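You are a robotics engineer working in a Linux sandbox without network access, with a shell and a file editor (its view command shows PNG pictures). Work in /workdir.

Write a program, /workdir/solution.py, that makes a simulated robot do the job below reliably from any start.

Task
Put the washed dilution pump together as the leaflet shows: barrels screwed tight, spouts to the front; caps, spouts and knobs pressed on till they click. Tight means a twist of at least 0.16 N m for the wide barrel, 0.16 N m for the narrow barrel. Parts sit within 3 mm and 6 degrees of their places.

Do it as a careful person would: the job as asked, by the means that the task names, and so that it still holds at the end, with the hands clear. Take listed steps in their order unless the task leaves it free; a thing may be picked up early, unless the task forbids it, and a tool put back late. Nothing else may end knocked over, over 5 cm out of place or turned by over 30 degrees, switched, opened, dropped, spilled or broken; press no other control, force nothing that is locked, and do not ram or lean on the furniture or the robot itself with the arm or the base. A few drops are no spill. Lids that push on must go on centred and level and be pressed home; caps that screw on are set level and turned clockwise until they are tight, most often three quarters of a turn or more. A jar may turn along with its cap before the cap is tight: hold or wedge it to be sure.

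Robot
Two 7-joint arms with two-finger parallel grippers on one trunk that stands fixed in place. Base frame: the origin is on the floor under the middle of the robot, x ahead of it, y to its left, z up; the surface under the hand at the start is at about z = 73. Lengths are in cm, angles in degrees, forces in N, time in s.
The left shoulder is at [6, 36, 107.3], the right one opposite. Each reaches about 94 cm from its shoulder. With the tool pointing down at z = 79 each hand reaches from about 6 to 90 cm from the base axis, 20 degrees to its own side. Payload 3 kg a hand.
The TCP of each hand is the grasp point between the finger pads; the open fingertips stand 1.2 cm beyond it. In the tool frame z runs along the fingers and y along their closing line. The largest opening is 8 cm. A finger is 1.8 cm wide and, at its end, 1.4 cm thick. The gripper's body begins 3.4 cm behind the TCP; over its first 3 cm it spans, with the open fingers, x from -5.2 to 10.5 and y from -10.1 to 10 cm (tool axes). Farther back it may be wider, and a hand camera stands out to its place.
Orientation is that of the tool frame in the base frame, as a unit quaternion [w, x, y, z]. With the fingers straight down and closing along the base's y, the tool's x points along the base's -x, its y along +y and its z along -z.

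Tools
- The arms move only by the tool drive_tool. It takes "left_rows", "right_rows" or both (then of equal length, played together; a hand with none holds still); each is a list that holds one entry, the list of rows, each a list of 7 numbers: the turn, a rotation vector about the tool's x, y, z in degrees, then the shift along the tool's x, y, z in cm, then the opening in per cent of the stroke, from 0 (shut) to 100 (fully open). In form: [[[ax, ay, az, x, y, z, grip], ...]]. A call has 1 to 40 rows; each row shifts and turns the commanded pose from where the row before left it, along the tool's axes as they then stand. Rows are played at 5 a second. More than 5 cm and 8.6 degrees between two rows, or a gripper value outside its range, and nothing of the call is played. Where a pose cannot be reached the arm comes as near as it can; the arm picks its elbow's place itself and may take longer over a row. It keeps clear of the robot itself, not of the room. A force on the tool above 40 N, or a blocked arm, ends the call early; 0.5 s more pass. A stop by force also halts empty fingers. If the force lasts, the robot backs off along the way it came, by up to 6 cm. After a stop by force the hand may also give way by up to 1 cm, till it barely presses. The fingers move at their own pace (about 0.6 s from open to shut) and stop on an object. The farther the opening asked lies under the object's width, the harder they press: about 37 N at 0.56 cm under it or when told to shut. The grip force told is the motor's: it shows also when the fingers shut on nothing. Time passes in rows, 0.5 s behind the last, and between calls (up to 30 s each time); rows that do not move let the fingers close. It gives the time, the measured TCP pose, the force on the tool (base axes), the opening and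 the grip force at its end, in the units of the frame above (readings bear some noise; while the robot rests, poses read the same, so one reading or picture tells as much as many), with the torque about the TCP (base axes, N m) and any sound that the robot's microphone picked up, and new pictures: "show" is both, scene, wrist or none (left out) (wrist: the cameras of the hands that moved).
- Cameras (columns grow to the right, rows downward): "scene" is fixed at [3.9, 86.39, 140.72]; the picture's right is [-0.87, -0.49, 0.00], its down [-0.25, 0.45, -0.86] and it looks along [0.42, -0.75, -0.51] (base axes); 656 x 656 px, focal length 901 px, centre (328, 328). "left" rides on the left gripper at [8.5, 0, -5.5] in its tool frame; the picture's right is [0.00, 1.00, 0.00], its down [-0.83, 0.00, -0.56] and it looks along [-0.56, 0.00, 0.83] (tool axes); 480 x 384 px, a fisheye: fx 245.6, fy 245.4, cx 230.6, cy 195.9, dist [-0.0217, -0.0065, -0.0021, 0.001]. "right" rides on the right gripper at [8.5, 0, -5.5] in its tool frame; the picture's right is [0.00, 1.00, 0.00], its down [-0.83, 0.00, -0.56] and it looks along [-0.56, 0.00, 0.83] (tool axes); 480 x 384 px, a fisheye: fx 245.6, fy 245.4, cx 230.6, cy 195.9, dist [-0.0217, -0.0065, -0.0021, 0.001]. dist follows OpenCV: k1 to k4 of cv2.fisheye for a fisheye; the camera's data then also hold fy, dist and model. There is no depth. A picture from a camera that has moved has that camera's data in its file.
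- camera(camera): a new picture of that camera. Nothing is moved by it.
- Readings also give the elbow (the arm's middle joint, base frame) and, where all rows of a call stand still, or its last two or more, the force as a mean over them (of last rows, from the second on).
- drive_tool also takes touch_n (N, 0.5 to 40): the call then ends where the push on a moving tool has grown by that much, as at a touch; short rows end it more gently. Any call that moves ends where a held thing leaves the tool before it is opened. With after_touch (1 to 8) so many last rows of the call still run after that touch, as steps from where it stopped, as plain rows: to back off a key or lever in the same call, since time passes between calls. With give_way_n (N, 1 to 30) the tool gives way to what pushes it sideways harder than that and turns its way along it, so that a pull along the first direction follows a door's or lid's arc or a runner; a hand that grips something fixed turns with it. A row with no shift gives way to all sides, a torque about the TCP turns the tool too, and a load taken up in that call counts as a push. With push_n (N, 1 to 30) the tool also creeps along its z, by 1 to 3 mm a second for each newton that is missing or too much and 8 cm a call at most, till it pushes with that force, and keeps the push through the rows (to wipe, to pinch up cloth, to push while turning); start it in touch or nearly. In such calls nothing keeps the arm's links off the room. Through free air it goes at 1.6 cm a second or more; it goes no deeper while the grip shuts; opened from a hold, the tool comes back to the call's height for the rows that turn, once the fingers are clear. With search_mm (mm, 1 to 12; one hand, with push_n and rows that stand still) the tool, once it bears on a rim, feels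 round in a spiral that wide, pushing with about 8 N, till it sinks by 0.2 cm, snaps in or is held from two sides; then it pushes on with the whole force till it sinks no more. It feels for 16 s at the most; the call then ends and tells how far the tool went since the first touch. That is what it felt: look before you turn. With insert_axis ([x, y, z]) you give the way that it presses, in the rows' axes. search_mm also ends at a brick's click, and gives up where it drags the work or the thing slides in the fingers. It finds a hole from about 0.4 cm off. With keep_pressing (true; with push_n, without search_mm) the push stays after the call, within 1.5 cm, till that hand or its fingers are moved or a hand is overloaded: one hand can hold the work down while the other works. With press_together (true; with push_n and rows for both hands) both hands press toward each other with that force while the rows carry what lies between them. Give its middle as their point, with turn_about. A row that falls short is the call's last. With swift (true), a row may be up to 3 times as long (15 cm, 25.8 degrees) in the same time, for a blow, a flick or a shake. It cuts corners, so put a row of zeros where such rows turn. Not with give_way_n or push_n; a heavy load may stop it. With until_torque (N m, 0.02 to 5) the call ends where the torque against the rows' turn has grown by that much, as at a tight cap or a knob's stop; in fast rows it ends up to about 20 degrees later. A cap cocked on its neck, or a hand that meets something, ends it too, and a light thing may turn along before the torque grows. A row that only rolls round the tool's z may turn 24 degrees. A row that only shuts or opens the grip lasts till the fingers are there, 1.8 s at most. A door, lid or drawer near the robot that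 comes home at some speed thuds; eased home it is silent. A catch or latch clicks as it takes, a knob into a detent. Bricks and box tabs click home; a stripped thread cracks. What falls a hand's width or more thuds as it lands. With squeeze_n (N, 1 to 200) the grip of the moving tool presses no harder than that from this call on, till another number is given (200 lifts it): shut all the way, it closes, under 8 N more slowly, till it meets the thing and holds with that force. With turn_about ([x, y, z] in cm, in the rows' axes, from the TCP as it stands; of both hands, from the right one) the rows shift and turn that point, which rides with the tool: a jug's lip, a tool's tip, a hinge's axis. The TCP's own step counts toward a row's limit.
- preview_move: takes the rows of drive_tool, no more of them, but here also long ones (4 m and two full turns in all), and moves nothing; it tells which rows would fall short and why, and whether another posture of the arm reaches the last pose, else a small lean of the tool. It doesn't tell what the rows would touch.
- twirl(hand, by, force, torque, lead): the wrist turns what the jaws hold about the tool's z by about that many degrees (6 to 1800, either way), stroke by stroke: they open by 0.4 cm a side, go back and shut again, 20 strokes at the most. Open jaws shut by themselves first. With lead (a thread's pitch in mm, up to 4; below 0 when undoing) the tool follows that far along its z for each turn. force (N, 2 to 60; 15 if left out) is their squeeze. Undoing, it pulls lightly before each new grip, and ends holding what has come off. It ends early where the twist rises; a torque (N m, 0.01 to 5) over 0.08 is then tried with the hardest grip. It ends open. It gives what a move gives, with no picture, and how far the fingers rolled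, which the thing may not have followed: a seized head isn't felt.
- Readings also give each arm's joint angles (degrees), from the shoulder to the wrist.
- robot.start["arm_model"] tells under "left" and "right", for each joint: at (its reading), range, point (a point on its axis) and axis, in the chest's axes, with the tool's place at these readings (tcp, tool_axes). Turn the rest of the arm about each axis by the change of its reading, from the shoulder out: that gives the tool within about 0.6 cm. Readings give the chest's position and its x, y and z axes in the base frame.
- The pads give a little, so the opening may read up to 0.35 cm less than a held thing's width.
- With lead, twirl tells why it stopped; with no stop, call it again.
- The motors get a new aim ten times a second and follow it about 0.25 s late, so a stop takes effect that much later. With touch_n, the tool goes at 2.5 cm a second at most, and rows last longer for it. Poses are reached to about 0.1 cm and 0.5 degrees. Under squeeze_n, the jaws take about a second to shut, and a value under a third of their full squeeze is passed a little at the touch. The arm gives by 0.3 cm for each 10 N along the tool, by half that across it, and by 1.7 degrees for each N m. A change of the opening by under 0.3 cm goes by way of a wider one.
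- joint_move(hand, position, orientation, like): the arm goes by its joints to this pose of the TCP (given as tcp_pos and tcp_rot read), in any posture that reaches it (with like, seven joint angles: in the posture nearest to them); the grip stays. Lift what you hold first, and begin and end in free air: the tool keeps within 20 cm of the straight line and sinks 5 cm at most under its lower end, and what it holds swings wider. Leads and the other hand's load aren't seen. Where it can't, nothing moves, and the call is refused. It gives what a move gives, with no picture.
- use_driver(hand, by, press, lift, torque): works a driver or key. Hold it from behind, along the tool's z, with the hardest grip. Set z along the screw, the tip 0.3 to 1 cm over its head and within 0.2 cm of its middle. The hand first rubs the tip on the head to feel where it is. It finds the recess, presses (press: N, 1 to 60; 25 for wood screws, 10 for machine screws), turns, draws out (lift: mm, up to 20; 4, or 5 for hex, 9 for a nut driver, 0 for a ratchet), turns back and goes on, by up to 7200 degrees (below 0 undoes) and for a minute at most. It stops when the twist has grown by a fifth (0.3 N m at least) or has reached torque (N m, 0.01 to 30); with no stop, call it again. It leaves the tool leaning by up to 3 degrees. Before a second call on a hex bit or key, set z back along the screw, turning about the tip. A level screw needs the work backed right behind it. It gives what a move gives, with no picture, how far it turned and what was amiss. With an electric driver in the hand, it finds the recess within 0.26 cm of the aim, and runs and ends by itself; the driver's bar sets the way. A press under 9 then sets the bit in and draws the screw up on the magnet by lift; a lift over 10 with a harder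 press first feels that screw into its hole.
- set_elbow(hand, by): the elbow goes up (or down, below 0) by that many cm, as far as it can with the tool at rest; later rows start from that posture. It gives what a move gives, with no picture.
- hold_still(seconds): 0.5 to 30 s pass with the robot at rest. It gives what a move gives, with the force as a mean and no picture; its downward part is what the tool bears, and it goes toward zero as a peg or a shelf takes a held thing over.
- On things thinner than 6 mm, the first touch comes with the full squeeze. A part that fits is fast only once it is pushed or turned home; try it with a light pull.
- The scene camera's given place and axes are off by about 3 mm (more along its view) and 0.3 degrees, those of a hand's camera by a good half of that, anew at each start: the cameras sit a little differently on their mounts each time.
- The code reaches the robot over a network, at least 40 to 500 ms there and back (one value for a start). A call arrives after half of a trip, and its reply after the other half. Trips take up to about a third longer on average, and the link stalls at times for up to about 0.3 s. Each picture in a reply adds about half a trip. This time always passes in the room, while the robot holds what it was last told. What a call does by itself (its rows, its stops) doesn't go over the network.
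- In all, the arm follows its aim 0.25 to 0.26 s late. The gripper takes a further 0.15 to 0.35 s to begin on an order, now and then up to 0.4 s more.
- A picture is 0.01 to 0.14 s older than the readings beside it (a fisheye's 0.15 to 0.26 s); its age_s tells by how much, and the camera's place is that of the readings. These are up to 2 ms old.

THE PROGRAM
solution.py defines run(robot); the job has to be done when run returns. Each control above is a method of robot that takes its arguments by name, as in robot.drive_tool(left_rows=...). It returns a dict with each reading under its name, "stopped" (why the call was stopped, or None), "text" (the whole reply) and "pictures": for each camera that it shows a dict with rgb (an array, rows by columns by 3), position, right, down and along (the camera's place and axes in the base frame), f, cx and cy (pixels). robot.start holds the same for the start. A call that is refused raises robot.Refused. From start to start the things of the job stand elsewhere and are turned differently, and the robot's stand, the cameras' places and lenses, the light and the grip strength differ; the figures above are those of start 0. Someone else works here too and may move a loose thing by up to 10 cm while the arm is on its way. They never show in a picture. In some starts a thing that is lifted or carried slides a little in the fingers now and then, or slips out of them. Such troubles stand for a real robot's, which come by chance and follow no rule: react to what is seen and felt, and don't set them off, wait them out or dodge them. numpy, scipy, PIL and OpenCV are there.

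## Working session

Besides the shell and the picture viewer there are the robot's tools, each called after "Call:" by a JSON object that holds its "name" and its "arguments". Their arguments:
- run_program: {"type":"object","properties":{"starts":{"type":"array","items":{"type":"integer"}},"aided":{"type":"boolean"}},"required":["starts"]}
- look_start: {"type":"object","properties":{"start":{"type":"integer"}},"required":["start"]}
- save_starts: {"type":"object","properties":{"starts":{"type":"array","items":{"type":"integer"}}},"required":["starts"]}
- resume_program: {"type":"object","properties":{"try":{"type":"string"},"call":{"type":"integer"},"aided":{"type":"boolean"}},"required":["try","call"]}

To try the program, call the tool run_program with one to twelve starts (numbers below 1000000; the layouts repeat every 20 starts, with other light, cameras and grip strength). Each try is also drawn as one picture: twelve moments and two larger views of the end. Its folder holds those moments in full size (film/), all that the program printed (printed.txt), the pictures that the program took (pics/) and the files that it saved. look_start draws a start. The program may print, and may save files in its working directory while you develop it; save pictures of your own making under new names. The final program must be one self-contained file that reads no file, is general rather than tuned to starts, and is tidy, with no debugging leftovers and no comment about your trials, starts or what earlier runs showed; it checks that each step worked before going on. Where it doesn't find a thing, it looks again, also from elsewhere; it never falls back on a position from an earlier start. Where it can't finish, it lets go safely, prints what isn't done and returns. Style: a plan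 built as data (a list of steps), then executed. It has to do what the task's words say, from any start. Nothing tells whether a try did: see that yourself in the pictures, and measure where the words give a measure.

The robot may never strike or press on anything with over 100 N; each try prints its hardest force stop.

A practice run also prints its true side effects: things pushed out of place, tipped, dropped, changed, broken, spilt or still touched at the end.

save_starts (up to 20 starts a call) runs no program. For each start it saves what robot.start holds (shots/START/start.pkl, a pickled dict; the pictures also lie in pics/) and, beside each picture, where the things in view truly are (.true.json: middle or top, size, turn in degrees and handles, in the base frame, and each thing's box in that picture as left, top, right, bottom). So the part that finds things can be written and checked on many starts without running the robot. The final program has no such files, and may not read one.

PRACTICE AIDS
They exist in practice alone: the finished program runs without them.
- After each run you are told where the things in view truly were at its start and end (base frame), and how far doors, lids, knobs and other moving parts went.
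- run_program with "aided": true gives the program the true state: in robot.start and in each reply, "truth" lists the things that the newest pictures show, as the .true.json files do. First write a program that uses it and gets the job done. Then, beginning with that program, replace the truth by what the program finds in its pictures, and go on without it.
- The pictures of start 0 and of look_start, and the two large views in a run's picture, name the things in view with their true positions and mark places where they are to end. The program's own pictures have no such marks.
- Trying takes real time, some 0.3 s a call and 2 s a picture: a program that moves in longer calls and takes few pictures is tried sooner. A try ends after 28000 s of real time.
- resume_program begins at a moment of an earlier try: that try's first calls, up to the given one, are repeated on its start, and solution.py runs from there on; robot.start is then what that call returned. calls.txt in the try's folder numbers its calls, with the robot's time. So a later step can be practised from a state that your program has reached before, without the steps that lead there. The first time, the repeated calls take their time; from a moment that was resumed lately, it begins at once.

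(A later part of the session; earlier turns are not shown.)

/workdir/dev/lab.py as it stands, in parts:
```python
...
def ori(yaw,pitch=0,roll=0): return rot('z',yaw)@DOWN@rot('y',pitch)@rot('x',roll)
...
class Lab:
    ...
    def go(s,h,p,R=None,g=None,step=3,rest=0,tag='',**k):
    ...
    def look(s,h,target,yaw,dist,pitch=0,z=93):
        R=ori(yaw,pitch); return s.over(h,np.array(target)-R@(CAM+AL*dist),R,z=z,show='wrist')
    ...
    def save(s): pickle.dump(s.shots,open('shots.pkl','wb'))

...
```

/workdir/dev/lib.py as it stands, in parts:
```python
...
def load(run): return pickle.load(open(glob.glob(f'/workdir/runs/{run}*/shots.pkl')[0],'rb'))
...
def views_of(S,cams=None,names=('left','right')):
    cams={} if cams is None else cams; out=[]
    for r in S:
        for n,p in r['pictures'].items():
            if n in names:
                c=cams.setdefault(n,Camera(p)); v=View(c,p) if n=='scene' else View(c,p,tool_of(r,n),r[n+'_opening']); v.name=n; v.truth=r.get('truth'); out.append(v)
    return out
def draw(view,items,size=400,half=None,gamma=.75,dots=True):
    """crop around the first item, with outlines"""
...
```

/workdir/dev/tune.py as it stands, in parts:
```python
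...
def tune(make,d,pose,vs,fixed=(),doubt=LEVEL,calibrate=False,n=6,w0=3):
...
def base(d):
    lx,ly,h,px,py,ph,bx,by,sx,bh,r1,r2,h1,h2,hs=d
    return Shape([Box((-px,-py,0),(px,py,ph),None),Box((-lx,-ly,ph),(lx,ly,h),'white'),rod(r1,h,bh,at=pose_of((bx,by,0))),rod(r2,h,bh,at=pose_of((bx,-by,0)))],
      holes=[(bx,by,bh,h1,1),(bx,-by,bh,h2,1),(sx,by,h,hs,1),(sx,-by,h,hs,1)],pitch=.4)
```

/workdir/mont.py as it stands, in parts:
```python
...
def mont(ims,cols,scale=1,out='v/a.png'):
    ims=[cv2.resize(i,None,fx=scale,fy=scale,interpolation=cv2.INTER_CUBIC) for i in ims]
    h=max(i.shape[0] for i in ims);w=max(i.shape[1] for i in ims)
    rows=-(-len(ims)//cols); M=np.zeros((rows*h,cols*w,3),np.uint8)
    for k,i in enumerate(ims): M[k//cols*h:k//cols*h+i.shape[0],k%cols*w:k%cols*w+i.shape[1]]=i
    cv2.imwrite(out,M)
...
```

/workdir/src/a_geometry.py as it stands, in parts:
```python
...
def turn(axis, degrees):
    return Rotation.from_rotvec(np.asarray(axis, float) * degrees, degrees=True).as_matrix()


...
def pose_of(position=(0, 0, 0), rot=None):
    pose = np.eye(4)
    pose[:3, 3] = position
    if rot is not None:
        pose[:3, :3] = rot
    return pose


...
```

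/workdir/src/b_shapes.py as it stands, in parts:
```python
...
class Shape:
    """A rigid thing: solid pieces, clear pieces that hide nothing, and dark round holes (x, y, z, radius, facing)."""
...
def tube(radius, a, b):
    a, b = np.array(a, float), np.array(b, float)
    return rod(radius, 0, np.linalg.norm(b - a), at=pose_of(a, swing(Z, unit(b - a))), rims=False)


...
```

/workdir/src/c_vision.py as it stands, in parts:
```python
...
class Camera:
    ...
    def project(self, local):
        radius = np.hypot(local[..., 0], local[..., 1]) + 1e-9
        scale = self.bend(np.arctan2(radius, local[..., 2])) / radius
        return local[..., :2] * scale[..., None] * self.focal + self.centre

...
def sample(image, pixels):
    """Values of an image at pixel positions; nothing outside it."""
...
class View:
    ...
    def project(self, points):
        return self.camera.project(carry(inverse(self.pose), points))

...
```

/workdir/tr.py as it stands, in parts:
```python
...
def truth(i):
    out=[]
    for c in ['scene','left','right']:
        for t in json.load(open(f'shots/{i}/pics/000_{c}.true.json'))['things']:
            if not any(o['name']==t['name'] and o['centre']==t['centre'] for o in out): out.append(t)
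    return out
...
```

View /workdir/v/a.png

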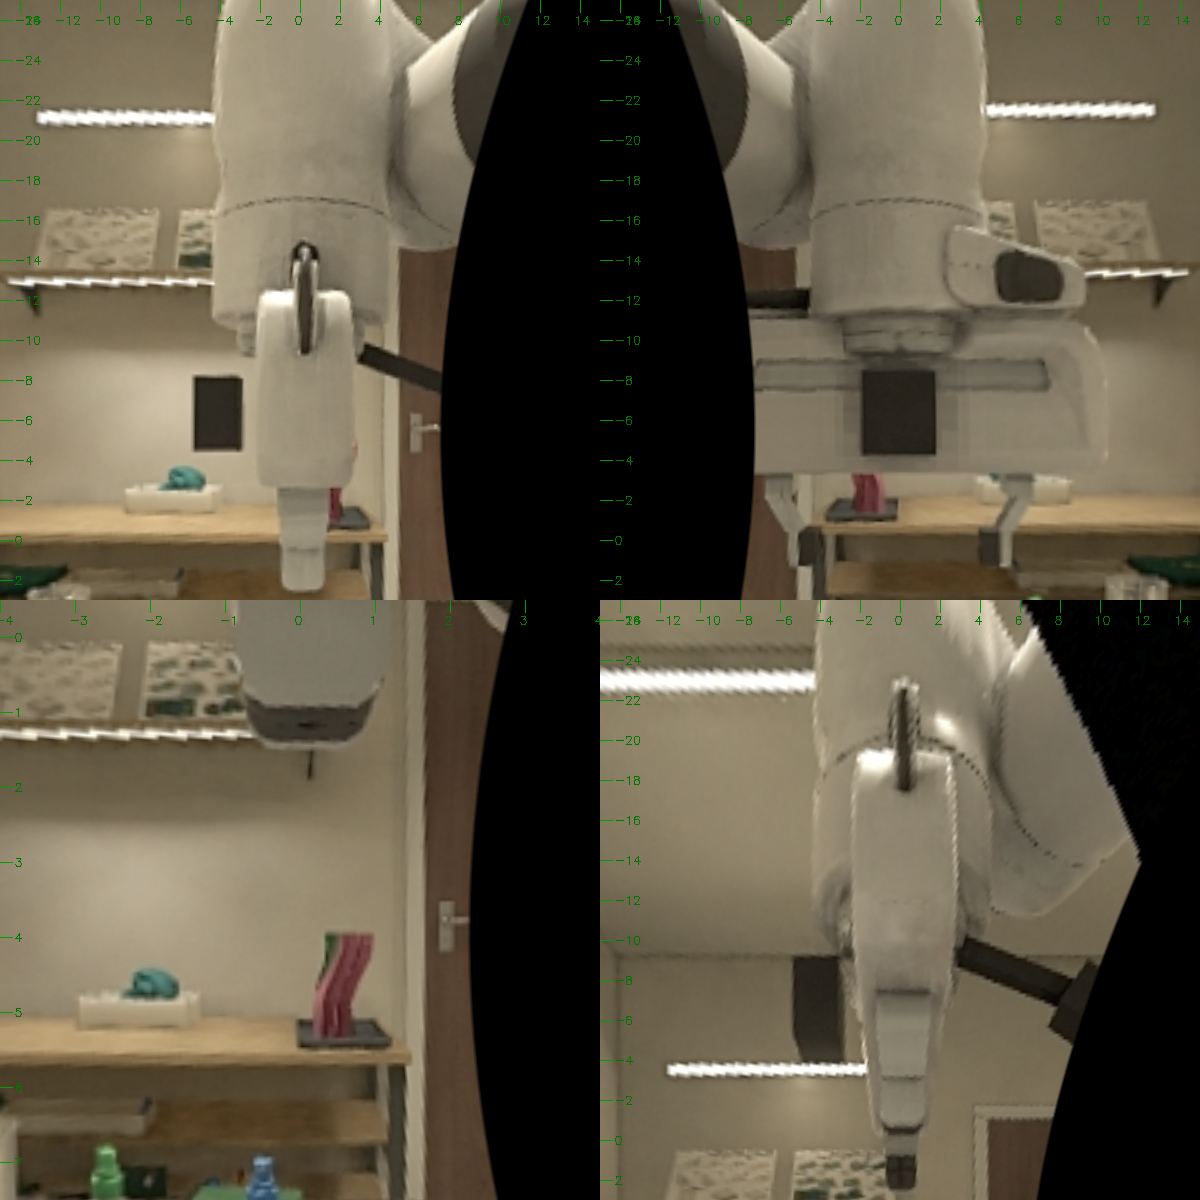

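```bash
cd /workdir; cat > t.py <<'E'
import sys; sys.path.insert(0,'dev')
from tune import *
cams={}
v8=views_of(load('008')[1:],cams)
vs=views_of(load('004')[1:]+load('003')[1:5],cams)
for k,m in pickle.load(open('mount0.pkl','rb')).items(): cams[k].mount=m
w=v8[11:]+vs
d=np.array([5.1,8.5,5,6.5,10.9,1.4,1.7,4.5,-3.7,6.2,2.2,1.3,.95,.65,.45])
MOUNT_DOUBT[:]=1
d,pose=tune(base,d,pose_of((52.9,-7.04,73)),w,fixed=(9,),doubt=(2,2,.001,.001,.001,5),n=8,calibrate=True); print(cams['right'].mount)
for v in w:
    q=fit(base(d),pose,[v],(.3,.3,.3,.001,.001,1),windows=(2,1.5,1.5)); print((q[:3,3]-pose[:3,3]),end=' ')
def spout(d):
    a,b,r,h,rt,w,e,c=d
    pts=[(0,0,b),(0,0,h-c),(-c*.3,0,h-c*.3),(-c,0,h),(-w+c,0,h),(-w+c*.3,0,h-c*.3),(-w,0,h-c),(-w,0,e)]
    return Shape([rod(r,a,b,'dark')]+[tube(rt,p,q) for p,q in zip(pts,pts[1:])],pitch=.2)
p=pose_of((60,24.3,73.9),turn(Z,-90)@turn(Y,-4)); w=v8[3:8]
d0=[1.4,3.2,.72,6.3,.28,4.3,4.0,.9]
mont([draw(v,[(spout(d0),p)],size=330) for v in w]+[draw(v8[8],[(spout(d0),p)],size=330,half=200,dots=False)],3)
E
python3 t.py
```

```text
[ 5.12  8.52  4.99  6.53 10.91  1.41  1.68  4.5  -3.73  6.2   2.2   1.3   0.96  0.66  0.45] [52.86 -7.05 73.  ] [-0.   -0.   -0.14] match 0.7435718308318084 rms 0.37828951226707197
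[-0.02  0.2   0.03 -0.16  0.15  0.01]
[0.01 0.03 0.03] [-0.03 -0.02  0.01] [-0.    0.02 -0.03] [ 0.02 -0.02  0.  ] [-0.01 -0.01  0.  ] [-0.    0.06 -0.04] [ 0.03 -0.   -0.02] [-0.04  0.08  0.07] [-0.04  0.02  0.04] [ 0. -0. -0.] [-0.03  0.03 -0.01] [ 0.01 -0.01 -0.04] [-0.   -0.05  0.06] [-0.03 -0.01 -0.01] [ 0.01 -0.01 -0.02] [ 0.06 -0.05 -0.04] [-0.02 -0.01  0.  ] [-0.02 -0.01  0.03] [ 0.08  0.05 -0.03] 
```

View /workdir/v/a.png

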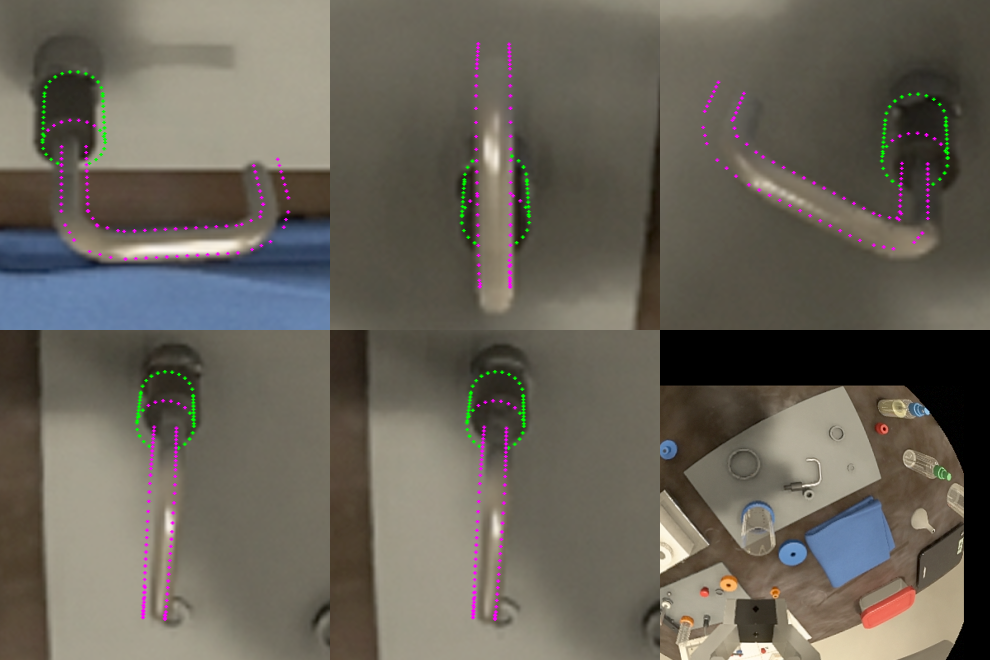

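```bash
cd /workdir; sed -n '36,50p' runs/008_start0/calls.txt | tr '\n' ';'; cat > solution.py <<'E'
import sys; sys.path.insert(0,'/workdir/dev')
from lab import *
sys.stdout=open('log.txt','w',buffering=1)
def run(robot):
    L=Lab(robot); h='left'; L.g[h]=100
    L.go('right',[55,-30,102],ori(0))
    for yaw,pitch,d in((0,25,13),(-90,25,13),(0,0,15),(60,10,15)): L.look(h,[56.6,24.8,74.5],yaw,d,pitch,z=88)
    print(L.truth['spout'],L.truth.get('spout2'))
    L.save()
E
```

```text
36 68.4 s camera;37 70.7 s drive_tool;38 73.9 s drive_tool;39 76.5 s drive_tool;40 76.7 s camera;41 78.7 s drive_tool;42 78.9 s camera;43 81.0 s drive_tool;44 84.0 s drive_tool;45 85.4 s drive_tool;46 88.7 s drive_tool;47 91.3 s drive_tool;48 92.9 s drive_tool;49 94.2 s drive_tool;50 96.7 s drive_tool;
```

Call:
{"name": "resume_program", "arguments": {"try": "runs/008_start0", "call": 71, "aided": true}}

```text
start 0: the program ran to its end; ended at 168 s after 12 calls; force stops 0; side effects: none; picture: runs/009_start0/film.png
truly, at the start (base frame, cm): large valve ball middle [28.8, 16.4, 73.9], turned -174.0 degrees; blue valve cage middle [41.3, 9.0, 74.3], turned 38.0 degrees; wide plunger middle [34.2, 4.6, 77.7], turned -109.0 degrees; small valve ball middle [65.4, -14.4, 74.4], turned 41.0 degrees; orange valve cage middle [77.5, 8.5, 74.3], turned -55.0 degrees; narrow plunger middle [67.7, -18.0, 78.5], turned 176.0 degrees; handle bar middle [71.7, -24.3, 75.2], turned 176.0 degrees; wide barrel middle [59.5, 14.8, 78.0], turned -106.0 degrees; blue barrel cap middle [70.0, 16.5, 73.6], turned -97.0 degrees; spout middle [60.0, 26.3, 77.2], turned 180.0 degrees; red knob middle [55.2, 41.9, 73.9], turned 101.0 degrees; narrow barrel middle [76.2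, -18.6, 78.0], turned 176.0 degrees; orange barrel cap middle [69.8, 1.2, 74.4], turned 45.0 degrees; spout middle [77.8, -10.1, 77.2], turned 176.0 degrees; red knob middle [69.0, -5.1, 74.7], turned 109.0 degrees; white spray button middle [51.2, -35.5, 83.9], slid to -0.0 (shut 0.0, open 0.5)
truly, at the end (base frame, cm): blue valve cage middle [41.3, 9.0, 74.3], turned 38.0 degrees; wide plunger middle [34.2, 4.6, 77.7], turned -109.0 degrees; small valve ball middle [65.4, -14.4, 74.4], turned 41.0 degrees; orange valve cage middle [77.5, 8.5, 74.3], turned -55.0 degrees; narrow plunger middle [67.7, -18.0, 78.5], turned 176.0 degrees; handle bar middle [71.7, -24.3, 75.2], turned 176.0 degrees; wide barrel middle [59.5, 14.7, 78.0], turned -106.0 degrees; blue barrel cap middle [70.0, 16.5, 73.6], turned -97.0 degrees; spout middle [54.5, 23.6, 74.3], turned -103.0 degrees; red knob middle [55.2, 41.9, 73.9], turned 101.0 degrees; narrow barrel middle [76.2, -18.6, 78.0], turned 176.0 degrees; orange barrel cap middle [69.8, 1.2, 74.4], turned 45.0 degrees; spout middle [77.8, -10.1, 77.2], turned 176.0 degrees; red knob middle [69.0, -5.1, 74.7], turned 109.0 degrees; first pump board middle [55.0, 23.5, 74.1], turned 180.0 degrees; folded duster middle [74.9, 28.5, 74.1]
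truly, parts that move: white spray button slides from 0 (shut) to 5 (open) mm: -0 at the start, -0 to -0 on the way, -0 at the end; blue spray button slides from 0 (shut) to 5 (open) mm: -0 at the start, -0 to -0 on the way, -0 at the end
```

```bash
cd /workdir; cut -c1-400 runs/009_start0/log.txt; cat > t.py <<'E'
import sys; sys.path.insert(0,'dev')
from tune import *
cams={}
v9=views_of(load('009'),cams,('left',))[-4:]
cams['left'].mount=pickle.load(open('mount0.pkl','rb'))['left']
ims=[]
for v in v9:
    B,A=np.meshgrid(np.arange(5,-5,-1/60)+23.6,np.arange(5,-5,-1/60)+54.5)
    im=sample(v.pixels,v.project(np.dstack([A,B,A*0+74.3])))[...,::-1].copy(); im=(255*(im/255.)**.7).astype(np.uint8)
    for k in range(0,600,60): cv2.line(im,(0,k),(10,k),(0,255,0)); cv2.line(im,(k,0),(k,10),(0,255,0))
    ims.append(im)
mont(ims,2,.85)
E
python3 t.py
```

```text
  off [ 0.01 -0.19  0.36] [-1.67 -0.63 -0.1 ]
  off [ 0.01 -0.34 -0.4 ] [1.67 0.34 0.1 ]
  off [-0.09 -0.27  0.98] [-3.64 -0.84  0.06]
  off [-0.06 -0.12 -1.08] [3.29 0.97 0.12]
{'name': 'spout', 'centre': [54.5, 23.6, 74.3], 'size': [1.5, 5.3, 6.6], 'yaw': -103.0, 'tilt': 90, 'foot_top_z': [73.3, 75.4]} {'name': 'spout', 'centre': [77.8, -10.1, 77.2], 'size': [1.5, 5.3, 6.6], 'yaw': 176.0, 'tilt': 4, 'foot_top_z': [73.7, 80.7]}
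```

View /workdir/v/a.png

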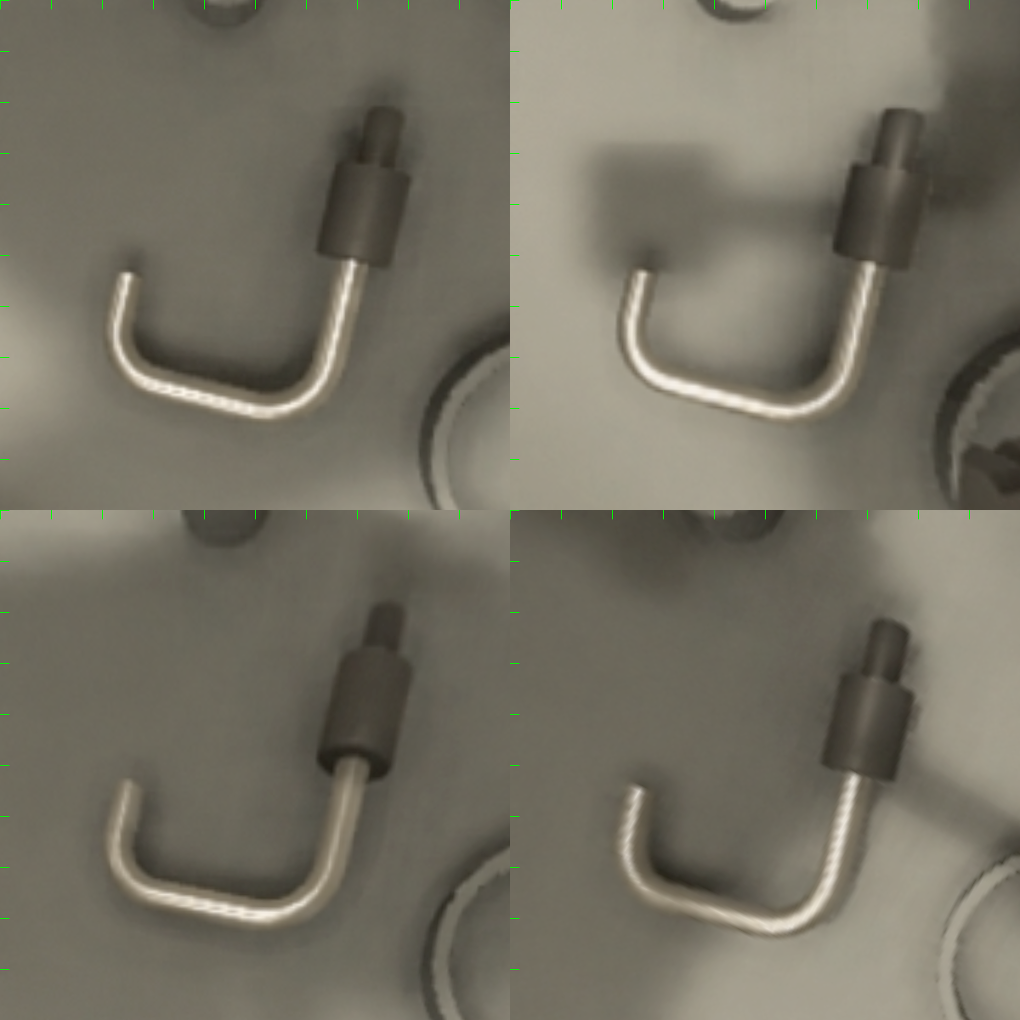

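```bash
cd /workdir && ls -la . src dev runs && cat src/a_geometry.py src/b_shapes.py
```

```text
.:
total 56
drwxr-xr-x  9 agent agent 4096 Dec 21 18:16 .
drwxr-xr-x 22 root  root  4096 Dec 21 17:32 ..
drwxr-xr-x  3 agent agent 4096 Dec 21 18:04 dev
-rw-r--r--  1 agent agent  521 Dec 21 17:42 mont.py
-rw-r--r--  1 agent agent  293 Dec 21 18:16 mount0.pkl
drwxr-xr-x  2 agent agent 4096 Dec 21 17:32 pics
drwxr-xr-x 10 agent agent 4096 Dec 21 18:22 runs
drwxr-xr-x 22 agent agent 4096 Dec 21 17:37 shots
-rw-r--r--  1 agent agent  374 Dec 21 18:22 solution.py
drwxr-xr-x  2 agent agent 4096 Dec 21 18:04 src
drwxr-xr-x  3 agent agent 4096 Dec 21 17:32 start0
-rw-r--r--  1 agent agent  525 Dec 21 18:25 t.py
-rw-r--r--  1 agent agent 1013 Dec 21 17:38 tr.py
drwxr-xr-x  2 agent agent 4096 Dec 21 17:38 v

dev:
total 32
drwxr-xr-x 3 agent agent 4096 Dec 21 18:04 .
drwxr-xr-x 9 agent agent 4096 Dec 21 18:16 ..
drwxr-xr-x 2 agent agent 4096 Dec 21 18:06 __pycache__
-rw-r--r-- 1 agent agent 1453 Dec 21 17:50 cam.py
-rw-r--r-- 1 agent agent 4450 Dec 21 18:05 lab.py
-rw-r--r-- 1 agent agent 1538 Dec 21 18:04 lib.py
-rw-r--r-- 1 agent agent 1786 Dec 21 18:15 tune.py

runs:
total 40
drwxr-xr-x 10 agent agent 4096 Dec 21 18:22 .
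drwxr-xr-x  9 agent agent 4096 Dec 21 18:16 ..
drwxr-xr-x  3 agent agent 4096 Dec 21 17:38 002_start18
drwxr-xr-x  4 agent agent 4096 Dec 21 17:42 003_start0
drwxr-xr-x  4 agent agent 4096 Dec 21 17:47 004_start0
drwxr-xr-x  4 agent agent 4096 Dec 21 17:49 005_start0
drwxr-xr-x  4 agent agent 4096 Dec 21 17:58 006_start0
drwxr-xr-x  4 agent agent 4096 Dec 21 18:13 007_start0
drwxr-xr-x  4 agent agent 4096 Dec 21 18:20 008_start0
drwxr-xr-x  4 agent agent 4096 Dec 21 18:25 009_start0

src:
total 36
drwxr-xr-x 2 agent agent  4096 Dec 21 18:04 .
drwxr-xr-x 9 agent agent  4096 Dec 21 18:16 ..
-rw-r--r-- 1 agent agent  1976 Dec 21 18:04 a_geometry.py
-rw-r--r-- 1 agent agent  9055 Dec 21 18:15 b_shapes.py
-rw-r--r-- 1 agent agent 10746 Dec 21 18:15 c_vision.py
import functools
import itertools
from dataclasses import dataclass, field

import cv2
import numpy as np
from scipy import ndimage
from scipy.spatial.transform import Rotation


# ----------------------------------------------------------------------------- poses (4 x 4, cm)

X, Y, Z = np.eye(3)


def unit(v):
    v = np.asarray(v, float)
    return v / (np.linalg.norm(v, axis=-1, keepdims=True) + 1e-12)


def turn(axis, degrees):
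    return Rotation.from_rotvec(np.asarray(axis, float) * degrees, degrees=True).as_matrix()


def turn_vector(rot):
    return Rotation.from_matrix(rot).as_rotvec(degrees=True)


def angle_between(a, b):
    return float(np.degrees(np.arccos(np.clip(unit(a) @ unit(b), -1, 1))))


def swing(a, b):
    """The smallest rotation that takes direction a to direction b."""
    axis = np.cross(a, b)
    if np.linalg.norm(axis) < 1e-9:
        axis = np.cross(a, X if abs(a[0]) < 0.9 else Y)
    return turn(unit(axis), angle_between(a, b))


def bearing(degrees):
    return np.array([np.cos(np.radians(degrees)), np.sin(np.radians(degrees)), 0.0])


def pose_of(position=(0, 0, 0), rot=None):
    pose = np.eye(4)
    pose[:3, 3] = position
    if rot is not None:
        pose[:3, :3] = rot
    return pose


def inverse(pose):
    return pose_of(-pose[:3, :3].T @ pose[:3, 3], pose[:3, :3].T)


def carry(pose, points):
    return np.asarray(points, float) @ pose[:3, :3].T + pose[:3, 3]


def shifted(pose, by):
    return pose_of(pose[:3, 3] + by, pose[:3, :3])


def turned(pose, rot, about):
    return pose_of(about + rot @ (pose[:3, 3] - about), rot @ pose[:3, :3])


def tilt_of(pose):
    return angle_between(pose[:3, 2], Z)


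def steps_between(a, b, pitch):
    """Middles of equal steps of about this pitch from a to b."""
    count = max(1, round(abs(b - a) / pitch))
    return a + (np.arange(count) + 0.5) / count * (b - a)


def grid(*axes):
    return np.stack(np.meshgrid(*axes, indexing="ij"), -1).reshape(-1, len(axes))


# ----------------------------------------------------------------------------- shapes

def slab(start, step, low, high):
    """Where the lines start + t * step enter and leave low..high."""
    step = np.where(np.abs(step) < 1e-9, 1e-9, step)
    a, b = (low - start) / step, (high - start) / step
    return np.minimum(a, b), np.maximum(a, b)


def circle(radius, z, pitch):
    angle = steps_between(0, 2 * np.pi, min(pitch / radius, 0.5))
    c, s = np.cos(angle), np.sin(angle)
    return np.stack([radius * c, radius * s, z + 0 * c], 1), np.stack([-s, c, 0 * c], 1)


class Piece:
    """A simple body. It gives its edges as seen from an eye, where rays meet it, and its distance."""
    inset = 0.02

    def __init__(self, paint=None, at=None):
        self.paint = paint
        self.at = np.eye(4) if at is None else at


class Round(Piece):
    """A turned body about z with a profile of (radius, z) corners."""

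    def __init__(self, profile, paint=None, at=None, rims=True):
        super().__init__(paint, at)
        self.profile, self.rims = profile, rims
        self.bands = [(a, b) for a, b in zip(profile, profile[1:]) if b[1] > a[1]]
        self.radii, self.lows, self.highs = np.array(
            [(min(a[0], b[0]), a[1], b[1]) for a, b in self.bands]).T[:, :, None]

    def edges(self, eye, pitch):
        found = [circle(r, z, pitch) for r, z in self.profile] if self.rims else []
        for (r0, z0), (r1, z1) in self.bands:
            slope = (r1 - r0) / (z1 - z0)
            cosine = (r0 + slope * (eye[2] - z0)) / (np.hypot(*eye[:2]) + 1e-9)
            if abs(cosine) < 1:
                z = steps_between(z0, z1, pitch)[:, None]
                for side in (1, -1):
                    out = bearing(np.degrees(np.arctan2(eye[1], eye[0]) + side * np.arccos(cosine)))
                    found.append((out * (r0 + slope * (z - z0)) + z * Z, unit(out * slope + Z) + 0 * z))
        return found

    def meet(self, eye, rays):
        a = rays[:, 0] ** 2 + rays[:, 1] ** 2 + 1e-12
        b = rays[:, :2] @ eye[:2]
        square = b * b - a * (eye[:2] @ eye[:2] - (self.radii - self.inset) ** 2)
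        root = np.sqrt(np.maximum(square, 0))
        enter, leave = slab(eye[2], rays[:, 2], self.lows, self.highs)
        enter, leave = np.maximum(enter, (-b - root) / a), np.minimum(leave, (root - b) / a)
        return np.where((square > 0) & (enter < leave) & (leave > 0), enter, np.inf).min(0)

    def distance(self, points):
        radii = np.array([[max(a[0], b[0])] for a, b in self.bands])
        out = np.hypot(points[:, 0], points[:, 1]) - radii
        over = np.maximum(self.lows - points[:, 2], points[:, 2] - self.highs)
        return (np.hypot(np.maximum(out, 0), np.maximum(over, 0)) + np.minimum(np.maximum(out, over), 0)).min(0)

    def skin(self, pitch):
        levels = list(self.profile) + [(a[0], z) for a, b in self.bands for z in steps_between(a[1], b[1], pitch)]
        return np.concatenate([circle(r, z, pitch)[0] for r, z in levels])


class Box(Piece):
    def __init__(self, low, high, paint=None, at=None):
        super().__init__(paint, at)
        self.low, self.high = np.minimum(low, high), np.maximum(low, high)

    def edges(self, eye, pitch):
        found = []
        for k in range(3):
            spans = list(zip(self.low, self.high))
            spans[k] = steps_between(*spans[k], pitch)
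            points = grid(*spans)
            found.append((points, np.eye(3)[k] + 0 * points))
        return found

    def meet(self, eye, rays):
        enter, leave = slab(eye, rays, self.low + self.inset, self.high - self.inset)
        enter, leave = enter.max(1), leave.min(1)
        return np.where((enter < leave) & (leave > 0), enter, np.inf)

    def distance(self, points):
        out = np.maximum(self.low - points, points - self.high)
        return np.linalg.norm(np.maximum(out, 0), axis=1) + np.minimum(out.max(1), 0)

    def skin(self, pitch):
        points = grid(*[np.linspace(a, b, 2 + int((b - a) / pitch)) for a, b in zip(self.low, self.high)])
        return points[self.distance(points) > -1e-6]


class Ball(Piece):
    def __init__(self, radius):
        super().__init__(None, pose_of(radius * Z))
        self.radius = radius

    def edges(self, eye, pitch):
        near = self.radius ** 2 / np.linalg.norm(eye)
        points, tangents = circle(np.sqrt(self.radius ** 2 - near ** 2), near, pitch)
        facing = swing(Z, unit(eye))
        return [(points @ facing.T, tangents @ facing.T)]

    def meet(self, eye, rays):
        b = rays @ eye
        square = b * b - eye @ eye + (self.radius - self.inset) ** 2
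        return np.where(square > 0, -b - np.sqrt(np.abs(square)), np.inf)

    def distance(self, points):
        return np.linalg.norm(points, axis=1) - self.radius

    def skin(self, pitch):
        directions = grid(*[(-1, 0, 1)] * 3)
        return self.radius * unit(directions[directions.any(1)])


class Shape:
    """A rigid thing: solid pieces, clear pieces that hide nothing, and dark round holes (x, y, z, radius, facing)."""

    def __init__(self, pieces, holes=(), clear=(), pitch=0.2):
        self.pieces, self.holes, self.clear, self.pitch = list(pieces), holes, list(clear), pitch
        self.skin = np.concatenate([carry(p.at, p.skin(0.7)) for p in self.pieces + self.clear])
        self.middle = (self.skin.min(0) + self.skin.max(0)) / 2
        self.reach = np.linalg.norm(self.skin - self.middle, axis=1).max()
        self.height = self.skin[:, 2].max()

    def meet(self, eye, rays):
        return np.min([p.meet(carry(inverse(p.at), eye), rays @ p.at[:3, :3]) for p in self.pieces], 0)

    def distance(self, points):
        return np.min([p.distance(carry(inverse(p.at), points)) for p in self.pieces + self.clear], 0)

    def outline(self, eye, coarse=1.0):
        """Visible edge points, the direction across each edge, and the paint that lies in that direction."""
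        pitch = self.pitch * coarse
        found = [(carry(p.at, points), tangents @ p.at[:3, :3].T, [p.paint or ""] * len(points))
                 for p in self.pieces + self.clear for points, tangents in p.edges(carry(inverse(p.at), eye), pitch)]
        points, tangents, paints = (np.concatenate(column) for column in zip(*found))
        paints = paints.astype("U6")
        across = unit(np.cross(tangents, points - eye))
        aside = 0.006 * np.linalg.norm(eye - points, axis=1, keepdims=True) * across
        ahead, behind = (np.isfinite(self.meet(eye, unit(points + s * aside - eye))) for s in (1, -1))
        across[behind & ~ahead] *= -1
        paints[ahead == behind] = ""
        for x, y, z, radius, facing in self.holes:
            if (eye[2] - z) * facing > 0.15 * np.linalg.norm(eye - (x, y, z)):
                rim, along = circle(radius, z, min(pitch / 2, radius / 3))
                inward = unit(np.cross(along, rim + (x, y, 0) - eye))
                inward *= -np.sign(np.sum(inward[:, :2] * rim[:, :2], 1))[:, None]
                points, across = np.vstack([points, rim + (x, y, 0)]), np.vstack([across, inward])
                paints = np.append(paints, ["dark"] * len(rim))
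        seen = self.meet(eye, unit(points - eye)) > np.linalg.norm(points - eye, axis=1) - 0.04
        return points[seen], across[seen], paints[seen]


def rod(radius, low, high, paint=None, at=None, rims=True):
    return Round([(radius, low), (radius, high)], paint, at, rims)


def tube(radius, a, b):
    a, b = np.array(a, float), np.array(b, float)
    return rod(radius, 0, np.linalg.norm(b - a), at=pose_of(a, swing(Z, unit(b - a))), rims=False)


@functools.lru_cache(maxsize=64)
def gripper_shape(opening):
    """The hand's own bulk as its camera sees it, in the tool frame."""
    pieces = [Box((-2.1, -10.2, -10.0), (2.1, 10.2, -3.3))]
    for side in (1, -1):
        face = side * opening / 2
        pieces.append(Box((-0.9, face + side * 0.2, -0.7), (0.9, face + side * 1.5, 1.15)))
        pieces.append(Box((-1.05, face + side * 1.0, -2.0), (1.05, face + side * 2.2, -0.6)))
        pieces.append(Box((-1.1, face + side * 1.0, -4.0), (1.1, face + side * 2.75, -2.0)))
    return Shape(pieces)


def cage_shape(skirt, flange, paint):
    profile = [(skirt - 0.12, 0), (skirt, 0.15), (skirt, 1.2), (flange, 1.2), (flange, 1.5), (0.6, 1.5), (0.6, 2.7)]
    return Shape([Round(profile, paint)], holes=[(0, 0, 2.7, 0.3, 1)], pitch=0.15)


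def cap_shape(radius, paint):
    return Shape([rod(radius, 0, 1.3, paint)], holes=[(0, 0, 1.3, 0.5, 1)], pitch=radius / 10)


def barrel_shape(collar, radius, paint):
    return Shape([rod(collar, 0, 1.7, paint)], clear=[rod(radius, 1.7, 8.5)], pitch=collar / 10)


def plunger_shape(radius):
    return Shape([rod(radius, 0, 0.6), rod(radius, 0.6, 1.05, "dark"), rod(radius, 1.05, 1.65, "white"),
                  Round([(0.45, 1.65), (0.45, 7.55), (0.27, 7.55), (0.27, 9.35)])], pitch=0.25)


KNOB = Shape([Round([(0.75, 0), (0.75, 0.6), (1.05, 1.0), (1.05, 1.7), (0.85, 1.9)], "red")],
             holes=[(0, 0, 0, 0.32, -1)], pitch=0.15)
```

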